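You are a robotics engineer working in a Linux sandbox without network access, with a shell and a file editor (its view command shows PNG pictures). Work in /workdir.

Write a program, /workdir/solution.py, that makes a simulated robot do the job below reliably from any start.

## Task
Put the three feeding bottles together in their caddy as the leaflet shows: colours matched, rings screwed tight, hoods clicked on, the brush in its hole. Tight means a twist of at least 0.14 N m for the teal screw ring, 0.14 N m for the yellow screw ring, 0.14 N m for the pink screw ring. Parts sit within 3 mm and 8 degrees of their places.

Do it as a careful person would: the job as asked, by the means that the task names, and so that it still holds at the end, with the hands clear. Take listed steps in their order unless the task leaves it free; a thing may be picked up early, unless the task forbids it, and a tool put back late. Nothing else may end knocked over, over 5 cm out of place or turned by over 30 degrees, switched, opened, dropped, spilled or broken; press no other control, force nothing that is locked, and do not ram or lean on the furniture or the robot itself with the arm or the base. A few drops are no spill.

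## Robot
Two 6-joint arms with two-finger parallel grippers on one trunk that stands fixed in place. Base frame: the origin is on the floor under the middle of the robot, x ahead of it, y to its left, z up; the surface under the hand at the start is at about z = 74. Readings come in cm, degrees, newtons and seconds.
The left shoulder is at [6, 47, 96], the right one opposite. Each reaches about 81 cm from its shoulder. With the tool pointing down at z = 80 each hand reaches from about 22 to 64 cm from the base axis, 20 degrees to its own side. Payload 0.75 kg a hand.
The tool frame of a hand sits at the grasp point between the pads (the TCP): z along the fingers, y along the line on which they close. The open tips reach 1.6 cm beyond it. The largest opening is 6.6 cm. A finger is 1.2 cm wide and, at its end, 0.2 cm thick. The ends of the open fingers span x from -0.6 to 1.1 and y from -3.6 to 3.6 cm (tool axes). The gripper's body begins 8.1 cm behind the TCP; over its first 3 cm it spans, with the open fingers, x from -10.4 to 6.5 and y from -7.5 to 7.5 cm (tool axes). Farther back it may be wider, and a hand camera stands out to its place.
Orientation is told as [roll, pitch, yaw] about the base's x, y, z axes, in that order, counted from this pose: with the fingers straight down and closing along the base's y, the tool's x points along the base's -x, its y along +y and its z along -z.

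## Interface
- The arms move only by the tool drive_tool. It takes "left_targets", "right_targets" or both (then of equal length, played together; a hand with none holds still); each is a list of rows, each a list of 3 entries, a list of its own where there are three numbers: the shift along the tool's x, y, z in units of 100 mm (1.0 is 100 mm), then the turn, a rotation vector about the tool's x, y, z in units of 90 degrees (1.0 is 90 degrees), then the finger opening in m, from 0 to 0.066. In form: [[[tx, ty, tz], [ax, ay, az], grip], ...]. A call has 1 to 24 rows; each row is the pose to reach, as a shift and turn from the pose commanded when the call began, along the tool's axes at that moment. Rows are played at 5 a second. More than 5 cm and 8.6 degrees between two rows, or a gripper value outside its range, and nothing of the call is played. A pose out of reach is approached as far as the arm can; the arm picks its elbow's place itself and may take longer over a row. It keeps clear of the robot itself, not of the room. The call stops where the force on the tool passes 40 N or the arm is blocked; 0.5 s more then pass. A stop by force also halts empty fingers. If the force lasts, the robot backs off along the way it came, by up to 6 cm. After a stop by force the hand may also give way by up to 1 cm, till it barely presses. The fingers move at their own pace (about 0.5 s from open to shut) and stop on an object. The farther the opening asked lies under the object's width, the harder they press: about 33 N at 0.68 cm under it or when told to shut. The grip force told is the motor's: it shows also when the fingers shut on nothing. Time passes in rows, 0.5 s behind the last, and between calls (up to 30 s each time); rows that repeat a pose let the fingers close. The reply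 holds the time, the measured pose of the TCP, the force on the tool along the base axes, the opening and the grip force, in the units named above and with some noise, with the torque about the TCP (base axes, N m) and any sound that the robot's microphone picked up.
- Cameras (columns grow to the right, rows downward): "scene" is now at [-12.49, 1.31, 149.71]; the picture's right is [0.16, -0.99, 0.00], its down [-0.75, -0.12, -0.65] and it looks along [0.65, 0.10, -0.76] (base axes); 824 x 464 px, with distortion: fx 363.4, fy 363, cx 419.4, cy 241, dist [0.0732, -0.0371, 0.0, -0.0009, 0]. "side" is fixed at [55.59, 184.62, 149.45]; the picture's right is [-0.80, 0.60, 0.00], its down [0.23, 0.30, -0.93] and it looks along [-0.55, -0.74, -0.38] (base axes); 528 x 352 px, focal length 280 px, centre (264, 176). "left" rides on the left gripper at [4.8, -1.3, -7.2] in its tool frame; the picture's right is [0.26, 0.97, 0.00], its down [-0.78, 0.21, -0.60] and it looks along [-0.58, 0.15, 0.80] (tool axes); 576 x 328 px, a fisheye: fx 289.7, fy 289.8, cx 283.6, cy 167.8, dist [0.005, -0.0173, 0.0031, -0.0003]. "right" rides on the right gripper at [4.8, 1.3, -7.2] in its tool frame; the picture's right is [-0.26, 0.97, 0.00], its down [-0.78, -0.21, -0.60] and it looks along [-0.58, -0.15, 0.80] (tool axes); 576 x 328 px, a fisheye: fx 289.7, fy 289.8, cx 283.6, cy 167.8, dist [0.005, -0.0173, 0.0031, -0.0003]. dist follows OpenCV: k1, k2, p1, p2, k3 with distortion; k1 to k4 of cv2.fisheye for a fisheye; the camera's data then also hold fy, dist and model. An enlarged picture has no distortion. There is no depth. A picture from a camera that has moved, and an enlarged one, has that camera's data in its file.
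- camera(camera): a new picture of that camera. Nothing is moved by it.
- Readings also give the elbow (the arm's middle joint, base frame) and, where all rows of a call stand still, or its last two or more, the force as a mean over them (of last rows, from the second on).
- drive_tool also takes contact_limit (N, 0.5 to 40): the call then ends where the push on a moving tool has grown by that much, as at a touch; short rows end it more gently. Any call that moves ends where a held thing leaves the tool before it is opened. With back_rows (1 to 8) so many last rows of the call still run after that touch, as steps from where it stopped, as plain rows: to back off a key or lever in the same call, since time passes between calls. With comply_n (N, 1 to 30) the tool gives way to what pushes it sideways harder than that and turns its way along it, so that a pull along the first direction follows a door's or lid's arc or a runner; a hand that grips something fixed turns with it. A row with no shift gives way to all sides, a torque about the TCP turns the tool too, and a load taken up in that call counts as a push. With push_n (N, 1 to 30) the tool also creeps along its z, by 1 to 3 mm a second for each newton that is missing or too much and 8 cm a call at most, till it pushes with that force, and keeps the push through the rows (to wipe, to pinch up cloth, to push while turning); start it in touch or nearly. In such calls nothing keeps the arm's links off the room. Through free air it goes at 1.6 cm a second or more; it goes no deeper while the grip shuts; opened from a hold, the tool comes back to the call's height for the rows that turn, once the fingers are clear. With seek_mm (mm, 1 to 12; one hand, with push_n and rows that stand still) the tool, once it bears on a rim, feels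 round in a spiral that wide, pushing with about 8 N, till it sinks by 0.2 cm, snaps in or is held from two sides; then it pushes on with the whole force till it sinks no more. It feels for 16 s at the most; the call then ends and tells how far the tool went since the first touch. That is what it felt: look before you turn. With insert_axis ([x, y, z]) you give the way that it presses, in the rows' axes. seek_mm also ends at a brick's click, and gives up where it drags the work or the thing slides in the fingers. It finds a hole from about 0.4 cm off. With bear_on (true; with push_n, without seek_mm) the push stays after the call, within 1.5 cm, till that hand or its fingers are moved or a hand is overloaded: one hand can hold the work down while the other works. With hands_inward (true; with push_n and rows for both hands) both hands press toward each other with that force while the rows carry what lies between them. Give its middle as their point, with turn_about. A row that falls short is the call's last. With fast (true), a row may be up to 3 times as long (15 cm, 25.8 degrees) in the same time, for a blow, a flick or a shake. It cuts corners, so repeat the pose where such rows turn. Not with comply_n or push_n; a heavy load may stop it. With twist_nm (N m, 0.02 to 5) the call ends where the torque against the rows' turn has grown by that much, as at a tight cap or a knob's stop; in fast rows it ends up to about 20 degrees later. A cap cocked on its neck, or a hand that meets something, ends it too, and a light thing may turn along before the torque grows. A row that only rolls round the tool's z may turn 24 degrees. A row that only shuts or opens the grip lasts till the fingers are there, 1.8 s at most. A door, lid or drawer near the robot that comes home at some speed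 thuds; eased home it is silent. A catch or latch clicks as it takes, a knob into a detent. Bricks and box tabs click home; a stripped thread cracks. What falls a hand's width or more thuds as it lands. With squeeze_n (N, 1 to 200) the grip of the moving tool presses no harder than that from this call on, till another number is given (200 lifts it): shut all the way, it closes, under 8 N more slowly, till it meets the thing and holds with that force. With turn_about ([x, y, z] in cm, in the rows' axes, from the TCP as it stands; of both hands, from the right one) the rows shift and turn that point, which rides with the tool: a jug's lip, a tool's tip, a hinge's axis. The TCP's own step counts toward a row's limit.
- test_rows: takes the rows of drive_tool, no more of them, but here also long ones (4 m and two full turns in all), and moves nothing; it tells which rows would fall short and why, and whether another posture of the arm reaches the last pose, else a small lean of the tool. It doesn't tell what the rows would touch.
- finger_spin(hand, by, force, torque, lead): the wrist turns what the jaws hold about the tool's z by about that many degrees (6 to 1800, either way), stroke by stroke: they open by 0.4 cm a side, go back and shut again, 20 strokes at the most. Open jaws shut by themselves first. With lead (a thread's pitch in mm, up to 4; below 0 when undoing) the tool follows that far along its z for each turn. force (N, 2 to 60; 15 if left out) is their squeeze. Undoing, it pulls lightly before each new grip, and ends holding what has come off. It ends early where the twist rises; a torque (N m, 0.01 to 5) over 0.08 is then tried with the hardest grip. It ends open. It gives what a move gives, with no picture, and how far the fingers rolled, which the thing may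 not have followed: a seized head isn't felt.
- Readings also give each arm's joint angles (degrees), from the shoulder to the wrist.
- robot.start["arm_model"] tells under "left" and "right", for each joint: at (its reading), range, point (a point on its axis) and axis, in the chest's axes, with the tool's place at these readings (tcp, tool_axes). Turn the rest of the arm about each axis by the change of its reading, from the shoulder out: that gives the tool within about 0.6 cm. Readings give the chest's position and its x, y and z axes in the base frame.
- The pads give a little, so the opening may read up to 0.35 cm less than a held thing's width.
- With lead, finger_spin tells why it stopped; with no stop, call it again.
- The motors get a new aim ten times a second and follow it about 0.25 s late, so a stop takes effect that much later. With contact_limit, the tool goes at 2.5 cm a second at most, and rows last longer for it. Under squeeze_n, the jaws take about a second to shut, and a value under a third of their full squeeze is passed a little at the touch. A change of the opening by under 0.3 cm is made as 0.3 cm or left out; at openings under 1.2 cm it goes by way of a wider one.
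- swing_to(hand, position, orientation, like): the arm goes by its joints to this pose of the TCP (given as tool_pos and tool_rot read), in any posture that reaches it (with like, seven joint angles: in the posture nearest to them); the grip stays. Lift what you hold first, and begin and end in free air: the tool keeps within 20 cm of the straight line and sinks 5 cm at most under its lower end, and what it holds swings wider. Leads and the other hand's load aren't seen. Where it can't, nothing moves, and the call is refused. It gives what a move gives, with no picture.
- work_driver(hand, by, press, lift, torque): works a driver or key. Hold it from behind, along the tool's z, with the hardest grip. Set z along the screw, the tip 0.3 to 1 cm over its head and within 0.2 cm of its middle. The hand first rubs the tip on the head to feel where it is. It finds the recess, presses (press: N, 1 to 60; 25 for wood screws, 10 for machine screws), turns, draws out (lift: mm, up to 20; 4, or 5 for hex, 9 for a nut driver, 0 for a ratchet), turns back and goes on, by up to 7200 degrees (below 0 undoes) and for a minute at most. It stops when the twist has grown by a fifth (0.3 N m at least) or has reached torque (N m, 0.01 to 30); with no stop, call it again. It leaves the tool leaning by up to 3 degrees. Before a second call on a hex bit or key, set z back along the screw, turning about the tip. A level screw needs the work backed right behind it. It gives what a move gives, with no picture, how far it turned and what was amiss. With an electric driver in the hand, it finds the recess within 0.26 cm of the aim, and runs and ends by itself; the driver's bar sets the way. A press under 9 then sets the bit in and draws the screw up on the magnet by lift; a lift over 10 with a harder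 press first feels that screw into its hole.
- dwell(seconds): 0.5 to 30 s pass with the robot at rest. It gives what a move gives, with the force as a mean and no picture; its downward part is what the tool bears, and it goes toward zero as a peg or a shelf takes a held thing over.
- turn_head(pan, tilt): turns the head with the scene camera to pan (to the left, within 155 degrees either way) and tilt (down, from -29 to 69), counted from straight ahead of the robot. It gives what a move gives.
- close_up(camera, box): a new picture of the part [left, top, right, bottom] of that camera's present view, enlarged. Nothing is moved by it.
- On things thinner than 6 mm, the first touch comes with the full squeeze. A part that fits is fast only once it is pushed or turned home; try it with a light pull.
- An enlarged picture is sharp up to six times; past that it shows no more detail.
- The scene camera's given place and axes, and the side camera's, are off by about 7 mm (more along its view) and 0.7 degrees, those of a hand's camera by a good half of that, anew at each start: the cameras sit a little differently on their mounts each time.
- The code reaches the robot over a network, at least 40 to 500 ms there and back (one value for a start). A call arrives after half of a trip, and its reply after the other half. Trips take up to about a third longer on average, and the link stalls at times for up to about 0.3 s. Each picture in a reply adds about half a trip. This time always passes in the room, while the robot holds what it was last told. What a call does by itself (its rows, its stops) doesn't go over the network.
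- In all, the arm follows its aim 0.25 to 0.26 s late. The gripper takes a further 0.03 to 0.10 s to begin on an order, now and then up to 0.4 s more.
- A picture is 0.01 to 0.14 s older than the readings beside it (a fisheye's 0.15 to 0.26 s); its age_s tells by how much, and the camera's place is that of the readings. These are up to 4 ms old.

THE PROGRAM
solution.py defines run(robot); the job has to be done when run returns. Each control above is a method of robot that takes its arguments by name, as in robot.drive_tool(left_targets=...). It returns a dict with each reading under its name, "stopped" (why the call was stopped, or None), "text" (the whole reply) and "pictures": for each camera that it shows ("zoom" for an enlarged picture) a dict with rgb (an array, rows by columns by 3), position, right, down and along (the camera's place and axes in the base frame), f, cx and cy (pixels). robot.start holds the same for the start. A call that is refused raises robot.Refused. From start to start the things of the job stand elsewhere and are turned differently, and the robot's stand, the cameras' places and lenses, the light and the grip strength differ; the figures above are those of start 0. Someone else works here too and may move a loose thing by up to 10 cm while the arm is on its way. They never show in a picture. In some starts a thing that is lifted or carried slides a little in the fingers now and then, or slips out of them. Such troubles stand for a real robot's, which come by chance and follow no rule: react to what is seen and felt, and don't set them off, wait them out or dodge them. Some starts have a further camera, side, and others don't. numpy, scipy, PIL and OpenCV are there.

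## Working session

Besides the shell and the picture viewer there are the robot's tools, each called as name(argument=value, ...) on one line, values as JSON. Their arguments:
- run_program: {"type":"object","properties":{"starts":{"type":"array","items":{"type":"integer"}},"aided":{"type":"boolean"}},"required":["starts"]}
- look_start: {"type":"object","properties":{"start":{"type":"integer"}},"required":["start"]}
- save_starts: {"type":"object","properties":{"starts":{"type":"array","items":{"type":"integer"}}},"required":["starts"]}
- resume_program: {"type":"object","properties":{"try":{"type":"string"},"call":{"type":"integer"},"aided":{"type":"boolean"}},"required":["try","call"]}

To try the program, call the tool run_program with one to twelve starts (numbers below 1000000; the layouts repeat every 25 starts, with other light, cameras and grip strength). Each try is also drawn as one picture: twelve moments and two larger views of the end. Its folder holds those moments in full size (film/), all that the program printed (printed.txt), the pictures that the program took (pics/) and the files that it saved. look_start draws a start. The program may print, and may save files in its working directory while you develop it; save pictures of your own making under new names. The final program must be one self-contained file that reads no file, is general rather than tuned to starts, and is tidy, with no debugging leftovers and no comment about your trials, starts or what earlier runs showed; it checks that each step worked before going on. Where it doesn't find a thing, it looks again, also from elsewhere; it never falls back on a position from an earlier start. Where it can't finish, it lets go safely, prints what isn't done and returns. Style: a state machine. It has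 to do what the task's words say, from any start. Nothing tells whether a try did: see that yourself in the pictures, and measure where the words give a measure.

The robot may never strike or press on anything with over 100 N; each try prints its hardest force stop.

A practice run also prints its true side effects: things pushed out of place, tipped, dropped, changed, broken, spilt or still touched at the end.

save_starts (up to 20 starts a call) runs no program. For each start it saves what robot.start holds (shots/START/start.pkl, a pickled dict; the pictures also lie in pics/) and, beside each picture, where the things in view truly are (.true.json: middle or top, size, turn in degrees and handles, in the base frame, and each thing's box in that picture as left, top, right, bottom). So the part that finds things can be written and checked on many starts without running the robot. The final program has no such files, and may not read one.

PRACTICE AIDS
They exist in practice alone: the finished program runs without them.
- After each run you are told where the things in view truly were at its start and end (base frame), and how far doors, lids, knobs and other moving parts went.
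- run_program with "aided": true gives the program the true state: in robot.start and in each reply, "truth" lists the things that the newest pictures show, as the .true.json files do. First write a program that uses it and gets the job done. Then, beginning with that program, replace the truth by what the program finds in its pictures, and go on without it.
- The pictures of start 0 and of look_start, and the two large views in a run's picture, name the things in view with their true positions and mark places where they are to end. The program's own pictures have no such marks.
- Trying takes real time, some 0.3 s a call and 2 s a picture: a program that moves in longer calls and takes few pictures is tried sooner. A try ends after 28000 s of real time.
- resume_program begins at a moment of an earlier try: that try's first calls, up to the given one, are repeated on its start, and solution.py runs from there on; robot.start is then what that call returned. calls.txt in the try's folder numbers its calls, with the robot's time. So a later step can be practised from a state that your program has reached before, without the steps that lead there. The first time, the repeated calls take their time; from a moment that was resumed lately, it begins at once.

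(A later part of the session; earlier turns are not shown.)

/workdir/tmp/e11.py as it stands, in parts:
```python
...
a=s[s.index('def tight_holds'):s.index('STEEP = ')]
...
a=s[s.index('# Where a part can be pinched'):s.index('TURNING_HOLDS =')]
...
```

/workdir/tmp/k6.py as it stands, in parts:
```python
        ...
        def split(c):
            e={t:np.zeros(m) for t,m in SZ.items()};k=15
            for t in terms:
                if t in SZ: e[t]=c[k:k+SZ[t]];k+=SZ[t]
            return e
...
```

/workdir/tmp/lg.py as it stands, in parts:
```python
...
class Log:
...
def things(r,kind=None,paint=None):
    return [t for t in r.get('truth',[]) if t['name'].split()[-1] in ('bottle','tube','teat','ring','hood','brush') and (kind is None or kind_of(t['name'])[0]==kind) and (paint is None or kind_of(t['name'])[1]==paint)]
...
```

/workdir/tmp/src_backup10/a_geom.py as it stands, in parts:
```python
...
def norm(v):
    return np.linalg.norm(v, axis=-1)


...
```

```bash
cd /workdir/tmp; grep screwed ../runs/036_start*/notes.txt | cut -c13-120 | awk 'NF>6'; n=$(grep -n 'teat does not go' ../runs/036_start214/notes.txt | cut -d: -f1); sed -n "$((n-75)),$((n+75))p" ../runs/036_start214/notes.txt | grep -v -e 'line up' -e 'in place?' -e 'STATE [cr]' | cut -c1-150
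```

```text
start205/notes.txt:[622 1194s] screwed [0.16 0.18 0.19 0.18 0.14]
start205/notes.txt:[878 1652s] screwed [0.14 0.18  inf 0.2 ]
start206/notes.txt:[771 1349s] screwed [ inf 0.19  inf]
start208/notes.txt:[672 1181s] screwed [ inf 0.16 0.19 0.18]
start209/notes.txt:[652 1435s] screwed [ inf 0.01  inf]
start209/notes.txt:[802 1752s] screwed [0.14 0.19 0.16 0.2 ]
start209/notes.txt:[923 2008s] screwed [ inf 0.05 0.24]
start210/notes.txt:[854 1628s] screwed [0.14  inf 0.17  inf]
start210/notes.txt:[977 1852s] screwed [0.13  inf 0.19 0.19]
start212/notes.txt:[693 1401s] screwed [0.11  inf 0.09 0.15 0.15 0.14 0.17]
start212/notes.txt:[960 1937s] screwed [ inf 0.12 0.12  inf]
start214/notes.txt:[969 1796s] screwed [0.12 0.17 0.18  inf  inf]
start214/notes.txt:[1110 2051s] screwed [0.2  0.17 0.19 0.16]
start215/notes.txt:[813 1402s] screwed [0.08 0.12 0.09 0.15  inf 0.13 0.15]
start215/notes.txt:[938 1620s] screwed [0.16 0.21 0.2 ]
start216/notes.txt:[727 1453s] screwed [ inf 0.13 0.13 0.16  inf]
start216/notes.txt:[880 1744s] screwed [0.06  inf 0.03 0.1   inf]
start216/notes.txt:[1013 2004s] screwed [ inf 0.15 0.09 0.22]
[407 806s] in hand [-3.38  0.06  0.49] [ 0.99 -0.01  0.17] moved [ 0.01  0.03 -0.07] 0.6 share 0.70 gap 0.65
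[407 806s] STATE set_down purple vent
[412 813s] follow purple vent [37.28 14.07 75.37] [-0.5  -0.83  0.26] moved [-0.02  0.05  0.01] share 0.77 cover 0.90 sight 1.00
[412 813s] move purple vent left 35 0 2.1 hole 2 [54.36  3.4  80.3 ]
[412 813s] STATE inspect purple vent
[416 824s] follow purple vent [37.28 14.08 75.33] [-0.5  -0.83  0.25] moved [ 0.    0.01 -0.07] share 0.85 cover 0.90 sight 1.00
[419 829s] follow purple vent [37.3  14.09 75.36] [-0.5  -0.83  0.25] moved [0.02 0.01 0.05] share 0.87 cover 0.95 sight 1.00
[419 829s] STATE take purple vent
[422 832s] follow purple vent [37.3  14.09 75.36] [-0.5  -0.83  0.25] moved [-0.   -0.   -0.01] share 0.88 cover 0.95 sight 1.00
[427 839s] gripped 1.94 of 2.1 [0.04 0.01 0.1 ]
[430 842s] in hand [ 4.55 -0.05  7.15] [-0.58  0.01 -0.82] moved [ 0.11 -0.05  0.07] 0.5 share 0.86 gap 1.94
[434 851s] caddy? 118 [ 0.03 -0.01  0.08]
[437 855s] in hand [ 4.35 -0.04  7.33] [-0.55  0.01 -0.83] moved [-0.2   0.02  0.17] 1.8 share 0.88 gap 1.94
[437 855s] STATE insert purple vent
[439 860s] peck 0.0 miss 0 lag 0.11 [-0.04  0.09  0.11] [-2.2, 1.4, 3.3]
[450 880s] caddy [array([-0.01,  0.04, -0.14]), array([ 0.02, -0.01, -0.11])]
[450 880s] move tan teat left 25 0 2.96 hole 0 [54.37 20.41 86.8 ]
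[450 880s] STATE inspect tan teat
[455 897s] follow tan teat [50.45 38.35 74.97] [-0.01  0.    1.  ] moved [-0.04 -0.16 -0.04] share 0.91 cover 0.98 sight 1.00
[458 902s] follow tan teat [50.49 38.45 75.02] [-0.  0.  1.] moved [0.04 0.1  0.05] share 0.78 cover 0.97 sight 1.00
[458 902s] STATE take tan teat
[461 905s] follow tan teat [50.49 38.46 75.03] [-0.    0.01  1.  ] moved [0.01 0.02 0.01] share 0.76 cover 0.93 sight 1.00
[464 909s] gripped 2.59 of 2.96 [0.08 0.07 0.06]
[467 912s] in hand [ 0.82 -0.01  2.44] [-0.42  0.01 -0.91] moved [-0.07 -0.01  0.03] 0.7 share 0.88 gap 2.59
[471 922s] caddy? 114 [-0. -0. -0.]
[474 925s] in hand [0.83 0.   2.46] [-0.43  0.01 -0.9 ] moved [0.   0.01 0.01] 0.2 share 0.87 gap 2.59
[474 925s] STATE insert tan teat
[476 929s] peck 0.3 miss 0 lag 0.48 [ 0.18 -0.03  0.78] [1.1, -0.8, 8.3]
[479 932s] in hand [0.84 0.01 2.37] [-0.46  0.   -0.89] moved [ 0.01  0.01 -0.09] 2.0 share 0.85 gap 2.59
[483 940s] peck 0.3 miss 0 lag 0.42 [ 0.17 -0.1   0.72] [0.2, -1.2, 6.4]
[486 943s] in hand [0.89 0.01 2.24] [-0.53  0.   -0.85] moved [ 0.05  0.   -0.13] 4.8 share 0.81 gap 2.59
[488 948s] peck 0.3 miss 0 lag 0.45 [ 0.16 -0.01  0.75] [1.8, -0.2, 6.5]
[491 950s] in hand [0.93 0.03 2.08] [-0.63 -0.02 -0.77] moved [ 0.04  0.02 -0.16] 7.2 share 0.79 gap 2.59
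[493 955s] peck 0.3 miss 0 lag 0.50 [ 0.19 -0.09  0.8 ] [-0.4, -0.5, 7.2]
[496 958s] in hand [0.93 0.01 2.06] [-0.63  0.   -0.78] moved [ 0.   -0.02 -0.03] 1.2 share 0.84 gap 2.59
[498 962s] peck 0.3 miss 0 lag 0.52 [0.27 0.04 0.82] [0.7, 0.2, 6.5]
[501 965s] in hand [0.94 0.01 2.05] [-0.63  0.   -0.78] moved [ 0.01 -0.   -0.01] 0.2 share 0.83 gap 2.59
[505 970s] caddy? 115 [-0.03  0.02  0.09]
[508 973s] in hand [0.94 0.   2.03] [-0.63  0.   -0.78] moved [-0.   -0.   -0.01] 0.2 share 0.77 gap 2.59
[508 973s] STATE insert tan teat
[510 977s] peck 0.3 miss 0 lag 0.55 [ 0.17 -0.05  0.85] [0.5, 0.0, 8.8]
[513 980s] in hand [0.93 0.01 2.06] [-0.63  0.01 -0.78] moved [-0.01  0.    0.02] 0.2 share 0.84 gap 2.59
[515 984s] peck 0.3 miss 0 lag 0.58 [ 0.18 -0.21  0.88] [-1.5, 0.2, 6.9]
[518 987s] in hand [ 0.95 -0.    2.03] [-0.65  0.01 -0.76] moved [ 0.03 -0.01 -0.02] 1.6 share 0.84 gap 2.59
[520 991s] peck 0.3 miss 0 lag 0.73 [ 0.14 -0.14  1.03] [-0.2, -0.1, 8.3]
[523 994s] in hand [ 1.01 -0.01  2.09] [-0.65  0.02 -0.76] moved [ 0.05 -0.    0.06] 0.4 share 0.83 gap 2.59
[525 998s] peck 0.3 miss 0 lag 0.63 [ 0.19 -0.17  0.93] [-1.2, 1.0, 8.2]
[528 1001s] in hand [1.04 0.02 2.06] [-0.67 -0.01 -0.75] moved [ 0.03  0.02 -0.02] 1.8 share 0.84 gap 2.59
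[530 1005s] peck 0.3 miss 0 lag 0.45 [ 0.21 -0.17  0.75] [0.7, 0.3, 6.8]
[533 1008s] in hand [0.87 0.01 2.14] [-0.53  0.01 -0.85] moved [-0.17 -0.01  0.08] 10.2 share 0.86 gap 2.59
[533 1008s] SETBACK the tan teat does not go into its place
[534 1010s] STATE set_aside tan teat
[537 1022s] STATE set_down tan teat
[542 1029s] follow tan teat [43.46 39.92 74.87] [-0.01 -0.    1.  ] moved [-0.06 -0.01 -0.22] share 0.89 cover 0.97 sight 1.00
[542 1029s] move tan teat left 25 0 2.96 hole 0 [54.34 20.43 86.8 ]
[542 1029s] STATE inspect tan teat
[545 1034s] follow tan teat [43.53 39.8  74.86] [-0.01  0.    1.  ] moved [ 0.09 -0.12 -0.01] share 0.91 cover 0.98 sight 1.00
[548 1039s] follow tan teat [43.55 39.96 74.96] [-0.  0.  1.] moved [0.02 0.16 0.1 ] share 0.73 cover 0.96 sight 0.97
[548 1039s] STATE take tan teat
[551 1042s] follow tan teat [43.54 39.95 74.97] [-0.    0.01  1.  ] moved [-0.01 -0.    0.01] share 0.73 cover 0.98 sight 0.97
[555 1048s] gripped 2.66 of 2.96 [ 0.13 -0.08 -0.11]
[558 1050s] in hand [0.67 0.   2.33] [-0.42  0.01 -0.91] moved [-0.11  0.    0.05] 0.7 share 0.82 gap 2.66
[562 1061s] caddy? 112 [ 0.01 -0.01  0.06]
[565 1064s] in hand [0.69 0.   2.33] [-0.43  0.01 -0.9 ] moved [ 0.02  0.   -0.  ] 0.5 share 0.82 gap 2.66
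[565 1064s] STATE insert tan teat
[567 1068s] peck 0.3 miss 0 lag 0.43 [ 0.14 -0.12  0.73] [0.1, -0.2, 6.0]
[570 1071s] in hand [0.64 0.01 2.3 ] [-0.39  0.01 -0.92] moved [-0.05  0.   -0.03] 2.4 share 0.84 gap 2.66
[572 1075s] peck 0.3 miss 0 lag 0.40 [ 0.13 -0.1   0.7 ] [0.7, -0.6, 6.4]
[575 1078s] in hand [ 0.63 -0.    2.17] [-0.41  0.02 -0.91] moved [-0.01 -0.01 -0.13] 1.4 share 0.80 gap 2.66
[577 1082s] peck 0.3 miss 0 lag 0.44 [ 0.09 -0.06  0.74] [-1.6, -0.4, 7.3]
[580 1085s] in hand [0.63 0.01 2.17] [-0.41  0.01 -0.91] moved [-0.    0.01 -0.  ] 0.4 share 0.82 gap 2.66
[584 1093s] peck 0.3 miss 0 lag 0.27 [-0.07 -0.24  0.57] [-0.7, -0.6, 5.4]
[585 1094s] peck 0.0 miss 0 lag 0.45 [-0.01 -0.2   0.45] [-1.0, 0.5, 7.5]
[589 1099s] move tan teat left 25 0 2.96 hole 2 [54.33  3.42 86.8 ]
[589 1099s] STATE inspect tan teat
[592 1106s] follow tan teat [31.27 -0.89 74.6 ] [-0.33  0.02  0.94] moved [-0.   -0.13  0.13] share 0.84 cover 0.90 sight 1.00
[596 1114s] follow tan teat [31.3  -0.78 74.65] [-0.33  0.    0.94] moved [0.02 0.08 0.05] share 0.78 cover 0.96 sight 1.00
[596 1114s] STATE take tan teat
[599 1117s] follow tan teat [31.29 -0.78 74.65] [-0.33  0.    0.94] moved [-0.01  0.    0.  ] share 0.77 cover 0.96 sight 1.00
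[605 1124s] gripped 2.59 of 2.96 [ 0.04 -0.14  0.44]
[608 1127s] in hand [0.89 0.   2.59] [-0.4   0.01 -0.92] moved [-0.07  0.   -0.17] 1.3 share 0.75 gap 2.59
[612 1138s] caddy? 132 [ 0.03 -0.03  0.1 ]
[615 1141s] in hand [ 0.9  -0.06  2.62] [-0.41  0.03 -0.91] moved [ 0.02 -0.07  0.03] 1.6 share 0.72 gap 2.59
[615 1141s] STATE insert tan teat
[619 1150s] peck 0.3 miss 0 lag 0.32 [ 0.18 -0.15  0.62] [4.6, -3.6, 5.8]
[620 1150s] peck 0.0 miss 0 lag 0.58 [ 0.22 -0.2   0.58] [2.9, -1.9, 6.0]
[624 1156s] move tan teat left 25 0 2.96 hole 1 [54.35 11.89 86.8 ]
[624 1156s] STATE inspect tan teat
[628 1166s] follow tan teat [31.89 30.36 74.73] [-0.41  0.02  0.91] moved [-0.32 -0.07  0.05] share 0.86 cover 0.97 sight 1.00
[631 1171s] follow tan teat [31.89 30.4  74.74] [-0.42  0.    0.91] moved [-0.01  0.01  0.  ] share 0.86 cover 0.98 sight 1.00
[631 1171s] STATE take tan teat
[634 1174s] follow tan teat [31.88 30.4  74.74] [-0.42  0.    0.91] moved [-0.01  0.    0.  ] share 0.87 cover 0.99 sight 1.00
[638 1180s] gripped 2.77 of 2.96 [ 0.01  0.12 -0.15]
[641 1183s] in hand [0.9  0.26 4.44] [-0.49 -0.01 -0.87] moved [-0.05  0.26  2.27] 4.8 share 0.53 gap 2.74
[641 1183s] SETBACK the tan teat is not in the hand
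[644 1191s] STATE search tan teat
[651 1205s] search tan teat True [31.49 30.44 76.65] lost []
[651 1205s] move tan teat left 15 0 2.96 hole 1 [54.35 11.89 86.8 ]
[651 1205s] STATE inspect tan teat
[655 1217s] follow tan teat [31.95 30.42 74.8 ] [-0.42  0.01  0.91] moved [-0.39 -0.01 -0.03] share 0.85 cover 0.95 sight 1.00
[658 1223s] follow tan teat [31.91 30.35 74.74] [-0.42  0.    0.91] moved [-0.04 -0.08 -0.06] share 0.87 cover 0.99 sight 1.00
[658 1223s] STATE take tan teat
[661 1226s] follow tan teat [31.91 30.36 74.75] [-0.42  0.01  0.91] moved [-0.    0.02  0.01] share 0.85 cover 0.95 sight 1.00
[668 1235s] gripped 2.77 of 2.96 [-0.27  0.12 -0.05]
[671 1237s] in hand [0.68 0.59 4.56] [-0.37 -0.01 -0.93] moved [-0.27  0.59  2.19] 6.7 share 0.52 gap 2.74
```

```bash
cd /workdir/tmp; export OMP_NUM_THREADS=1 OPENBLAS_NUM_THREADS=1; cat > t68.py <<'E'
from lg import *
import sys,collections
rows=[];G=[]
for d in sorted(glob.glob('/workdir/runs/036*')+glob.glob('/workdir/runs/033*')+glob.glob('/workdir/runs/030*')):
    run,st=re.match(r'.*/(\d+)_start(\d+)',d).groups()
    try: L=Log(run,st)
    except Exception as e: continue
    state=None;N=L.d['notes']
    for i,line in enumerate(N):
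        n=int(line[1:].split()[0]);w=line.split('] ',1)[1]
        if w.startswith('STATE'): state=w.split()[1:]
        if w.startswith('gripped') and state[-1]=='teat' and 'of 2.96' in w:
            ok='SETBACK' not in N[i+1]+N[i+2];k=i+1
            while k<len(N) and 'STATE release' not in N[k] and 'STATE set_down' not in N[k] and 'SETBACK' not in N[k]: k+=1
            off=[float(x) for x in w.split('[')[1].strip(']').split()]
            G.append((float(w.split()[1]),ok,k<len(N) and 'SETBACK' not in N[k],sum('peck 0.3' in x for x in N[i:k]),off[2],L.calls[n][3].get('left_grasp_force',0)+L.calls[n][3].get('right_grasp_force',0)))
        if w.startswith('peck 0.3') and state[-1]=='teat':
            r=L.calls[n][3];T=[t for t in things(r,'teat') if t['centre'][2]>85];V=[t for t in things(r,'vent') if t['centre'][2]>83]
            if not T or not V: continue
            hand='left' if 'left_targets' in L.calls[n][2] else 'right';tcp=np.array(r[hand+'_tool_pos'])
            t=min(T,key=lambda t:norm(t['centre']-tcp));v=min(V,key=lambda v:norm(np.array(v['centre'])-t['centre']))
            e=np.array(t['centre'])-v['centre'];lag=float(w.split()[5])
            rows.append((run,st,n,hand,lag,e[0],e[1],t['centre'][2]-88.8,t['tilt']))
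for r in rows:
    if r[4]>0.4: print(*r[:5],np.round(r[5:],1))
A=np.array([r[4:] for r in rows],float);ok=A[:,0]<=0.4;print('ok',ok.sum(),A[ok].mean(0),A[ok].std(0))
G=np.array(G,float)
for lo,hi in [(2,2.62),(2.62,2.7),(2.7,2.74),(2.74,3)]:
    m=(G[:,0]>=lo)&(G[:,0]<hi);print(lo,hi,m.sum(),'lifted',G[m,1].mean().round(2),'placed',G[m,2].mean().round(2),'pecks',G[m&(G[:,3]>0),3].mean().round(2),'force',G[m,5].mean().round(1))
print(G[G[:,1]==0])
E
python3 t68.py
```

```text
030 122 505 right 0.44 [0.1 0.  0.7 1. ]
030 122 553 left 0.73 [0.5 0.2 1.  0. ]
030 123 436 left 0.43 [ 0.6 -0.2  0.6 16. ]
030 133 469 left 0.49 [0.  0.  0.8 1. ]
030 133 476 left 0.61 [0.4 0.2 0.9 5. ]
030 133 483 left 0.56 [-0.1 -0.1  0.8  4. ]
030 133 490 left 0.46 [-0.4  0.3  0.7 11. ]
030 134 494 left 0.42 [ 0.1 -0.1  0.7  1. ]
030 134 499 left 0.54 [0.3 0.2 0.9 5. ]
030 134 506 left 0.44 [ 0.1 -0.1  0.8  4. ]
030 134 513 left 0.52 [-0.1  0.1  0.8  2. ]
030 140 490 left 0.53 [0.3 0.4 0.9 3. ]
030 141 508 right 0.43 [0.3 0.2 0.7 8. ]
030 141 513 right 0.47 [ 0.4  0.3  0.7 11. ]
030 141 518 right 0.43 [ 0.8  0.4  0.5 20. ]
030 141 525 right 0.47 [ 0.6  0.1  0.6 13. ]
033 142 452 left 0.71 [0.  0.  0.8 4. ]
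033 142 458 left 0.64 [ 0.  -0.1  0.7  2. ]
033 142 464 left 0.63 [-0.1  0.1  0.7  3. ]
033 142 469 left 0.62 [-0.2  0.   0.7  4. ]
033 143 550 right 0.52 [ 0.2 -0.3  0.8  5. ]
033 144 392 left 0.46 [-0.2  0.   0.7  4. ]
033 144 397 left 0.43 [0.3 0.3 0.8 6. ]
033 144 402 left 0.49 [0.1 0.  0.7 0. ]
033 144 409 left 0.47 [-0.3  0.1  0.7  5. ]
033 144 546 left 0.46 [-0.1  0.   0.7  2. ]
033 144 551 left 0.47 [ 0.1 -0.1  0.7  1. ]
033 144 556 left 0.41 [ 0.1 -0.1  0.6  0. ]
033 144 561 left 0.41 [-0.1  0.1  0.7  1. ]
033 145 441 right 0.51 [0.1 0.1 0.7 2. ]
033 145 446 right 0.55 [0.2 0.1 0.7 6. ]
033 145 452 right 0.7 [0.1 0.1 0.7 1. ]
033 146 448 left 0.45 [-0.1  0.1  0.7  2. ]
033 146 453 left 0.47 [0.  0.  0.7 1. ]
033 146 490 left 0.54 [0.  0.  0.8 0. ]
033 146 495 left 0.43 [ 0.3 -0.1  0.7  7. ]
033 146 500 left 0.5 [ 0.2 -0.2  0.8  5. ]
033 146 507 left 0.56 [0.  0.  0.8 1. ]
033 148 453 left 0.43 [0.  0.  0.7 1. ]
033 148 459 left 0.58 [ 0.2 -0.1  0.7  3. ]
033 148 495 left 0.46 [0.  0.  0.7 1. ]
033 148 500 left 0.51 [0.1 0.  0.7 3. ]
033 151 439 right 0.62 [0.4 0.  0.8 5. ]
036 209 524 left 0.66 [-0.1  0.   0.9  5. ]
036 209 529 left 0.43 [0.1 0.1 0.6 3. ]
036 210 559 right 0.47 [0.  0.  0.7 2. ]
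036 210 566 right 0.5 [0.1 0.1 0.8 3. ]
036 210 571 right 0.77 [ 0.2 -0.1  1.   2. ]
036 210 578 right 0.71 [-0.3  0.   0.9  3. ]
036 210 583 right 0.57 [-0.2 -0.3  0.7  6. ]
036 211 456 right 0.55 [ 0.  -0.2  0.7  4. ]
036 211 463 right 0.51 [0.  0.1 0.7 2. ]
036 211 470 right 0.54 [0.1 0.1 0.7 0. ]
036 212 431 left 0.42 [0.  0.  0.5 0. ]
036 212 436 left 0.75 [-0.2 -0.8  1.   6. ]
036 212 443 left 0.45 [ 0.2 -0.4  0.6  9. ]
036 212 448 left 0.59 [0.1 0.  0.7 1. ]
036 212 453 left 0.58 [0.  0.1 0.7 0. ]
036 212 466 left 0.6 [ 0.1 -0.1  0.7  1. ]
036 212 471 left 0.63 [ 0.2 -0.2  0.8  4. ]
036 212 478 left 0.86 [0.1 0.2 1.  1. ]
036 213 546 right 0.43 [0.2 0.1 0.7 5. ]
036 214 476 left 0.48 [0.  0.  0.8 1. ]
036 214 483 left 0.42 [0.2 0.  0.8 4. ]
036 214 488 left 0.45 [ 0.3 -0.3  0.8  7. ]
036 214 493 left 0.5 [-0.1  0.1  0.8  1. ]
036 214 498 left 0.52 [0.  0.  0.8 1. ]
036 214 510 left 0.55 [0.  0.  0.8 1. ]
036 214 515 left 0.58 [ 0.1 -0.1  0.8  0. ]
036 214 520 left 0.73 [0.  0.3 1.  1. ]
036 214 525 left 0.63 [-0.2 -0.4  0.9  2. ]
036 214 530 left 0.45 [-0.4  0.2  0.7 11. ]
036 214 567 left 0.43 [-0.1  0.   0.8  3. ]
036 214 577 left 0.44 [ 0.  -0.1  0.7  1. ]
036 215 433 left 0.55 [0.  0.  0.7 2. ]
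036 216 466 left 0.46 [-0.2  0.2  0.6  8. ]
ok 105 [ 0.1   0.02 -0.01  0.32  3.78] [0.17 0.19 0.14 0.23 4.41]
2 2.62 7 lifted 1.0 placed 0.86 pecks 3.71 force 4.8
2.62 2.7 36 lifted 1.0 placed 0.92 pecks 2.08 force 2.4
2.7 2.74 19 lifted 0.79 placed 0.58 pecks 1.62 force 1.9
2.74 3 58 lifted 0.9 placed 0.84 pecks 1.18 force 1.6
[[ 2.75  0.    0.    0.    0.01  0.1 ]
 [ 2.76  0.    0.    0.   -0.09  0.2 ]
 [ 2.72  0.    0.    0.    0.1   0.  ]
 [ 2.75  0.    0.    0.   -0.1   1.5 ]
 [ 2.77  0.    0.    0.   -0.02  2.3 ]
 [ 2.72  0.    0.    0.   -0.05 11.4 ]
 [ 2.77  0.    0.    0.   -0.15  1.4 ]
 [ 2.77  0.    0.    0.   -0.05  1.5 ]
 [ 2.73  0.    0.    0.   -0.01  1.4 ]
 [ 2.73  0.    0.    0.    0.06  1.4 ]]
```

```bash
cd /workdir/tmp; export OMP_NUM_THREADS=1 OPENBLAS_NUM_THREADS=1; cat t55.py; cat > t69.py <<'E'
from lg import *
for run,st,col in [(33,152,'pink'),(36,207,'yellow'),(36,215,'yellow'),(36,210,'pink')]:
    L=Log(run,st);N=L.d['notes'];i=[k for k,l in enumerate(N) if f'STATE screw {col}' in l][0];print(run,st,col)
    for l in N[i:i+40]:
        if 'screwed' in l: break
        if 'stroke' in l:
            n=int(l[1:].split()[0]);r=L.calls[n][3];a=things(r,'ring',col);b=things(r,'bottle',col)
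            if a and b: print('  ',l.split('F [')[0][:95].replace('stopped in row','row'),'| rel',(b[0]['yaw']-a[0]['yaw'])%360,'bottle',b[0]['yaw'])
E
python3 t69.py
```

```text
from lg import *
# ring yaw against bottle yaw while screwing and at the end
for st in sys.argv[2:]:
    L=Log(sys.argv[1],st);S=L.d['snaps'];done=set()
    for i,s in enumerate(S):
        if s[2]!='screw': continue
        p=L.job(s[0],'screw').part;paint=p.paint
        if paint in done: continue
        done.add(paint)
        end=[x[0] for x in S[i:] if x[2]=='choose' and [q for q in L.job(x[0],'choose').scene.parts if str(q)==str(p)][0].fast][0]
        rel=[];zs=[];ns=[]
        for n in range(s[0]-6,L.d['log'][-1][0]+1):
            r=L.calls[n][3];a=things(r,'ring',paint);b=things(r,'bottle',paint)
            if a and b: rel.append(a[0]['yaw']-b[0]['yaw']);zs.append(a[0]['centre'][2]-b[0]['centre'][2]);ns.append(n)
        rel=np.array(rel);ns=np.array(ns);d=(np.diff(rel)+200)%360-200;tot=-np.r_[0,np.cumsum(d)]
        k=np.searchsorted(ns,end)-1
        print(st,paint,'n',len(ns),'total at end of screw',tot[k].round(0),'max',tot.max().round(0),'final',tot[-1].round(0),'dz',round(zs[0],1),round(zs[k],1),round(zs[-1],1),'rel',rel[-1].round(0))
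33 152 pink
   [856 1578s] stroke 11 turned 0 T 0.02 from 0 steps 16 None  | rel 8.0 bottle 55.0
   [863 1593s] stroke 11 turned 120.0 T 0.06 from 0 steps 16 None  | rel 126.0 bottle 53.0
   [870 1607s] stroke 11 turned 240.0 T 0.02 from 0 steps 16 None  | rel 245.0 bottle 51.0
   [879 1624s] stroke 11 turned 360.0 T 0.04 from 0 steps 16 None  | rel 5.0 bottle 51.0
   [888 1640s] stroke 11 turned 480.0 T 0.06 from 0 steps 16 None  | rel 122.0 bottle 48.0
   [896 1656s] stroke 21 turned 600.0 T 0.13 from 0 steps 16 None  | rel 236.0 bottle 42.0
   [904 1669s] stroke 26 turned 720.0 T 0.0 from 0 steps 3 row 4 (right hand): the torq | rel 246.0 bottle 33.0
   [910 1677s] stroke 26 turned 742.5 T 0.0 from 0 steps 1 row 3 (right hand): the torq | rel 245.0 bottle 27.0
36 207 yellow
   [704 1246s] stroke 11 turned 0 T 0.03 from 0 steps 10 None  | rel 259.0 bottle -155.0
   [711 1258s] stroke 11 turned 75.0 T 0.05 from 0 steps 10 None  | rel 334.0 bottle -156.0
   [717 1269s] stroke 11 turned 150.0 T 0.04 from 0 steps 10 None  | rel 48.0 bottle -157.0
   [726 1284s] stroke 11 turned 225.0 T 0.08 from 0 steps 10 None  | rel 122.0 bottle -158.0
   [735 1298s] stroke 11 turned 300.0 T 0.07 from 0 steps 10 None  | rel 197.0 bottle -159.0
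   [744 1312s] stroke 11 turned 375.0 T 0.03 from 0 steps 10 None  | rel 271.0 bottle -159.0
   [752 1325s] stroke 11 turned 450.0 T 0.13 from 0 steps 10 None  | rel 345.0 bottle -160.0
   [761 1340s] stroke 11 turned 525.0 T 0.09 from 0 steps 10 None  | rel 59.0 bottle -161.0
   [770 1354s] stroke 21 turned 600.0 T 0.08 from 0 steps 10 None  | rel 131.0 bottle -163.0
   [777 1368s] stroke 21 turned 675.0 T 0.18 from 0 steps 10 None  | rel 184.0 bottle -173.0
   [786 1382s] stroke 26 turned 750.0 T 0.21 from 0 steps 6 None  | rel 183.0 bottle 150.0
   [795 1395s] stroke 26 turned 795.0 T -0.01 from 0 steps 4 row 6 (left hand): the tor | rel 184.0 bottle 123.0
   [802 1404s] stroke 26 turned 825.0 T 0.07 from 0 steps 1 row 3 (left hand): the torq | rel 184.0 bottle 122.0
36 215 yellow
   [688 1199s] stroke 11 turned 0 T 0.18 from 0 steps 11 None  | rel 98.0 bottle 68.0
   [697 1213s] stroke 11 turned 82.5 T 0.11 from 0 steps 11 None  | rel 178.0 bottle 67.0
   [703 1225s] stroke 11 turned 165.0 T 0.18 from 0 steps 11 None  | rel 260.0 bottle 66.0
   [712 1239s] stroke 11 turned 247.5 T 0.17 from 0 steps 11 None  | rel 343.0 bottle 66.0
   [721 1254s] stroke 11 turned 330.0 T 0.12 from 0 steps 11 None  | rel 63.0 bottle 64.0
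   [730 1268s] stroke 11 turned 412.5 T 0.13 from 0 steps 11 None  | rel 147.0 bottle 63.0
   [736 1280s] stroke 11 turned 495.0 T 0.1 from 0 steps 11 None  | rel 229.0 bottle 61.0
   [744 1294s] stroke 21 turned 577.5 T 0.1 from 0 steps 11 None  | rel 311.0 bottle 63.0
   [753 1308s] stroke 21 turned 660.0 T 0.34 from 0 steps 11 None  | rel 19.0 bottle 48.0
   [762 1322s] stroke 26 turned 742.5 T 0.21 from 0 steps 6 None  | rel 19.0 bottle 18.0
   [771 1335s] stroke 26 turned 787.5 T 0.25 from 0 steps 6 None  | rel 20.0 bottle -26.0
   [777 1346s] stroke 26 turned 832.5 T 0.22 from 0 steps 6 None  | rel 20.0 bottle -71.0
   [786 1358s] stroke 26 turned 877.5 T 0.28 from 0 steps 6 None  | rel 20.0 bottle -116.0
   [793 1370s] stroke 26 turned 922.5 T 0.0 from 0 steps 6 row 6 (left hand): the torqu | rel 19.0 bottle -161.0
   [799 1380s] stroke 26 turned 967.5 T 0.26 from 0 steps 6 None  | rel 19.0 bottle 155.0
   [808 1394s] stroke 26 turned 1012.5 T 0.28 from 0 steps 6 None  | rel 19.0 bottle 110.0
36 210 pink
   [899 1708s] stroke 11 turned 0 T 0.03 from 0 steps 16 None  | rel 22.0 bottle -81.0
   [907 1724s] stroke 11 turned 120.0 T 0.06 from 0 steps 16 None  | rel 141.0 bottle -82.0
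   [916 1741s] stroke 11 turned 240.0 T 0.06 from 0 steps 16 None  | rel 262.0 bottle -82.0
   [925 1759s] stroke 11 turned 360.0 T 0.07 from 0 steps 16 None  | rel 20.0 bottle -83.0
   [934 1776s] stroke 11 turned 480.0 T 0.14 from 0 steps 16 None  | rel 140.0 bottle -83.0
   [942 1792s] stroke 21 turned 600.0 T 0.26 from 0 steps 16 None  | rel 255.0 bottle -90.0
   [950 1808s] stroke 26 turned 720.0 T 0.19 from 0 steps 6 None  | rel 263.0 bottle -123.0
   [958 1820s] stroke 26 turned 765.0 T 0.07 from 0 steps 3 row 5 (right hand): the tor | rel 263.0 bottle -147.0
   [965 1831s] stroke 26 turned 787.5 T 0.25 from 0 steps 6 None  | rel 263.0 bottle 171.0
   [972 1843s] stroke 26 turned 832.5 T 0.25 from 0 steps 6 None  | rel 263.0 bottle 127.0
```

```bash
cd /workdir/tmp; export OMP_NUM_THREADS=1 OPENBLAS_NUM_THREADS=1; cat > t70.py <<'E'
import glob,re,collections,numpy as np
R=collections.defaultdict(list);M=collections.defaultdict(list)
for d in sorted(glob.glob('/workdir/runs/036*')+glob.glob('/workdir/runs/033*')+glob.glob('/workdir/runs/030*')+glob.glob('/workdir/runs/027*')):
    try: N=open(d+'/notes.txt').read().split('\n')
    except: continue
    for l in N:
        if not l: continue
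        w=l.split('] ',1)[1]
        if w.startswith('screw '): slant=int(w.split()[2]);S=[]
        m=re.match(r'stroke (\d+) turned ([\d.]+) T ([-\d.]+) from 0 steps (\d+) (.*?) F \[(.*?)\] off \[(.*?)\]',w)
        if m: S.append((int(m[1]),float(m[2]),float(m[3]),m[5]!='None',float(m[6].split(',')[2]),float(m[7].split()[2])))
        if w.startswith('screwed'):
            A=np.array(S,float);base=np.median(A[A[:,0]==11,2]);t=A[(A[:,0]==26)]
            R[slant]+=[(x[2]-base,x[4],x[5],base) for x in t if not x[3]]
            M[slant].append((len(t),t[:,3].sum(),np.sort(np.where(t[:,3]>0,9,t[:,2]-base))[-2]))
for k in sorted(R):
    A=np.array(R[k]);B=np.array(M[k])
    print('slant',k,'rings',len(B),'strokes',B[:,0].sum(),'stopped',B[:,1].sum(),'| free strokes',len(A),*(['net',np.percentile(A[:,0],[5,25,50,75,95]).round(2),'Fz',np.percentile(A[:,1],[5,50,95]).round(0),'slip',np.percentile(A[:,2],[5,50,95]).round(2),'base',A[:,3].mean().round(2)] if len(A) else []),'second best',np.sort(B[:,2])[:6].round(2))
E
python3 t70.py
```

```text
slant 0 rings 5 strokes 14.0 stopped 7.0 | free strokes 7 net [0.16 0.17 0.18 0.23 0.25] Fz [18. 22. 25.] slip [-1.24 -0.76 -0.35] base 0.04 second best [0.22 0.25 9.   9.   9.  ]
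slant 10 rings 13 strokes 41.0 stopped 23.0 | free strokes 18 net [0.08 0.13 0.14 0.18 0.23] Fz [15. 18. 21.] slip [-0.84 -0.38  0.03] base 0.07 second best [0.18 0.23 0.26 9.   9.   9.  ]
slant 20 rings 42 strokes 145.0 stopped 59.0 | free strokes 86 net [0.08 0.13 0.16 0.19 0.27] Fz [16. 20. 23.] slip [-1.06 -0.08  0.15] base 0.08 second best [0.17 0.17 0.17 0.19 0.19 0.19]
slant 30 rings 47 strokes 146.0 stopped 60.0 | free strokes 86 net [nan nan nan nan nan] Fz [17. 21. 24.] slip [-1.15 -0.08  0.17] base nan second best [0.17 0.18 0.18 0.18 0.19 0.19]
slant 40 rings 34 strokes 107.0 stopped 55.0 | free strokes 52 net [0.05 0.11 0.15 0.19 0.24] Fz [19. 22. 27.] slip [-1.1  -0.1   0.16] base 0.11 second best [0.15 0.18 0.19 0.2  0.21 0.21]
numpy/_core/fromnumeric.py:3860: RuntimeWarning: Mean of empty slice.
  return _methods._mean(a, axis=axis, dtype=dtype,
numpy/_core/_methods.py:144: RuntimeWarning: invalid value encountered in scalar divide
  ret = ret.dtype.type(ret / rcount)
```

```bash
cd /workdir; ls; wc -l src/*.py; cat build.py
```

```text
build.py
pics
runs
shots
solution.py
src
start0
tmp
   133 src/a_geom.py
   215 src/b_arm.py
   349 src/c_view.py
   220 src/d_parts.py
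   383 src/e_scene.py
   275 src/f_plan.py
   668 src/g_job.py
    23 src/x_base.py
    23 src/x_body.py
    20 src/x_brush.py
     3 src/x_cap.py
    82 src/x_dev.py
    72 src/x_gather.py
    20 src/x_noise.py
     2 src/x_par.py
    24 src/x_screw.py
    33 src/x_short.py
    13 src/x_teat.py
    50 src/x_wob.py
  2608 total
import sys,glob,re,pickle,base64,zlib
src=''.join(open(f).read() for f in sorted(glob.glob('/workdir/src/[a-w]_*.py')))
args=sys.argv[1:]
if 'final' in args:
    open('/workdir/solution.py','w').write(re.sub(r'\n *note\(.*\)  # dev','',src));sys.exit()
extra=''.join(open(f'/workdir/src/{a}').read() for a in args if a.endswith('.py'));args=[a for a in args if not a.endswith('.py')]
body=src[src.index('    # -- states'):]
states=re.findall(r'    def (\w+)\(self\):',body+extra)
res='None'
if args:
    d=pickle.load(open(glob.glob(f'/workdir/runs/{args[0]}*')[0]+'/log.pkl','rb'))
    s=[s for s in d['snaps'] if s[0]==int(args[1]) and (len(args)<4 or s[2]==args[3])][0]
    print('resume',s[:3])
    blob=pickle.dumps((s[0],args[2] if len(args)>2 else s[2],s[3],{k:d['start'][k] for k in ('pictures','arm_model')}))
    res=f'__import__("pickle").loads(__import__("base64").b64decode({base64.b64encode(blob)!r}))'
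open('/workdir/solution.py','w').write(src+extra+f'\nSTATES={states!r}\nRESUME={res}\n'+open('/workdir/src/x_dev.py').read())
```

```bash
cd /workdir; grep -n "def screw" -A110 src/g_job.py
```

```text
524:    def screw(self):
525-        """Turn the ring, stroke by stroke, till it has run down and has twice borne more than the full twist."""
526-        ring, whole = self.part, 360 * THREAD_TURNS
527-
528-        def seated():
529-            return shifted(self.seat("ring", ring.hole), -THREAD_PITCH * min(ring.turned, whole) / 360 * UP)
530-
531-        def turn_on(force, limit=None):
532-            steps = max(int((whole + 30 - ring.turned) / STROKE_STEP), 6)
533-            turned, twist = self.stroke(ring.pose @ tools[:steps + 1], force, limit)
534-            ring.turned += max(turned, 15)
535-            ring.pose = seated()
536-            return twist
537-
538-        ring.pose = seated()
539-        arm, self.hold, tools = self.planner.stroke(ring)
540-        self.arm, arm.opening, tools = arm, self.hold.opening, inverse(ring.pose) @ tools
541-        note("screw", arm.name, self.hold.slant, self.hold.roll, len(tools))  # dev
542-        self.check_caddy(backed(ring.pose @ tools[0], STANDOFF), np.r_[ring.pose[:2, 3], CADDY_TOP])
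543-        self.travel(arm, backed(ring.pose @ tools[0], STANDOFF))
544-        self.slide(ring.pose @ tools[0])
545-        loose, twists = [], []
546-        while ring.turned + STROKE_STEP * len(tools) < whole - 100:
547-            loose.append(turn_on(11))
548-        while ring.turned < whole - 30:
549-            turn_on(21, TIGHT + TWIST_MARGIN)
550-        for margin in TWIST_MARGIN * np.clip(np.linspace(1.2, -0.6, 10), 0, 1):
551-            twists.append(turn_on(26, TIGHT + TWIST_MARGIN) - np.median(loose or [0.08]))
552-            if sum(twist > TIGHT + margin for twist in twists) > 1:
553-                break
554-        else:
555-            raise Setback(f"the {ring} does not come tight")
556-        self.let_go()
557-        note("screwed", np.round(twists, 2))  # dev
558-        if self.in_place(ring, [self.look(arm, ball(ring.middle, 5))], 1.4) is False:
559-            self.stage = None
560-            raise Setback(f"the {ring} does not sit straight")
561-        ring.fast = True
562-        print(f"The {ring} has twice borne a twist of {min(sorted(twists)[-2], TIGHT + TWIST_MARGIN):.2f} N m or more.")
563-        return self.choose
564-
565-    def press(self):
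566-        """Click a hood on that has not clicked under the grip: push on its top with the shut fingers."""
567-        hood = self.part
568-        self.arm, self.hold = self.planner.best_hold(hood, PUSHING_HOLDS)
569-        tool = self.planner.grasp(self.arm, self.hold, hood, hood.pose)
570-        self.arm.heard = ""
571-        self.arm.grip(0, squeeze_n=200)
572-        self.travel(self.arm, shifted(tool, LIFT * UP))
573-        self.slide(shifted(tool, 0.5 * UP))
574-        self.arm.settle(shifted(tool, 0.4 * UP), 0.15, 3)
575-        self.slide(shifted(tool, -0.2 * UP), 0.3)
576-        snapped = self.push()
577-        self.slide(shifted(tool, LIFT * UP))
578-        note("pressed", snapped)  # dev
579-        hood.fast, hood.pushes = snapped, hood.pushes + 1
580-        if not snapped and hood.pushes > 1:
581-            hood.seated = False
582-            raise Setback(f"the {hood} does not click on")
583-        return self.choose
584-
585-    def review(self):
586-        """Look at the caddy from both sides: where it stands, and whether all that was put in still sits."""
587-        scene, views, caddies = self.scene, [], []
588-        for arm in sorted(self.arms, key=lambda arm: arm is not self.arm):
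589-            self.travel(arm, self.planner.overview(arm, scene.spot(-1, -2, 5), 33, 0, 1.0))
590-            views.append(self.look(arm, apply(scene.caddy, np.vstack([CADDY_CORNERS, DOTS + [4, 0, 15]])), 12))
591-            found = sight_caddy(views[-1], CADDY_TOP)
592-            if found:
593-                caddies.append(levelled(views[-1].camera @ inverse(found[0])))
594-        note("caddy", [(inverse(scene.caddy) @ caddy)[[0, 1, 1], [3, 3, 0]] * [1, 1, 57] for caddy in caddies])  # dev
595-        self.reviewed = bool(caddies)
596-        if caddies:
597-            scene.move_caddy(levelled(np.mean(caddies, 0)))
598-        for part in [part for hole in range(3) for part in self.uppermost(hole)] + scene.parts[-1:]:
599-            if part.seated and self.in_place(part, views, 1.4) is False and not part.fast:
600-                part.seated, self.part = False, part
601-                raise Setback(f"the {part} has come out of its place")
602-        return self.choose
603-
604-    def recover(self):
605-        """After a setback: put aside what is still held, else see whether it fell into its seat, else look round."""
606-        if self.setbacks > MOST_SETBACKS + 3 or self.colours is None:
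607-            return self.finish
608-        if self.arm is None:
609-            return self.survey
610-        self.arm.note(self.robot.dwell(seconds=1.0))
611-        if self.held is not None and not self.setting_aside:
612-            return self.set_aside
613-        if self.over_seat():
614-            return self.release
615-        self.let_go()
616-        return self.search
617-
618-    def set_aside(self):
619-        """Put the held part down in the open, to take it afresh."""
620-        arm, part = self.arm, self.part
621-        self.setting_aside, part.pose = True, arm.tool @ self.held
622-        if self.over_seat():
623-            self.slide(shifted(arm.tool, max(self.place[2, 3] + FITTINGS[part.kind].rise - part.pose[2, 3], 0) * UP))
624-        self.place, self.hole = self.planner.resting_place(arm, self.hold, part, self.origin), None
625-        self.travel(arm, shifted(self.planner.grasp(arm, self.hold, part, self.place), LIFT * UP))
626-        return self.set_down
627-
628-    def search(self):
629-        """Look round the place where the part was last known, from two sides."""
630-        scene, part = self.scene, self.part
631-        if part.seated or part.pose is None:
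632-            return self.review
633-        spot = np.r_[part.middle[:2], scene.mat + 2]
634-        arm = min(self.arms, key=lambda arm: norm(spot - arm.shoulder) - 10 * (arm is self.arm))
```

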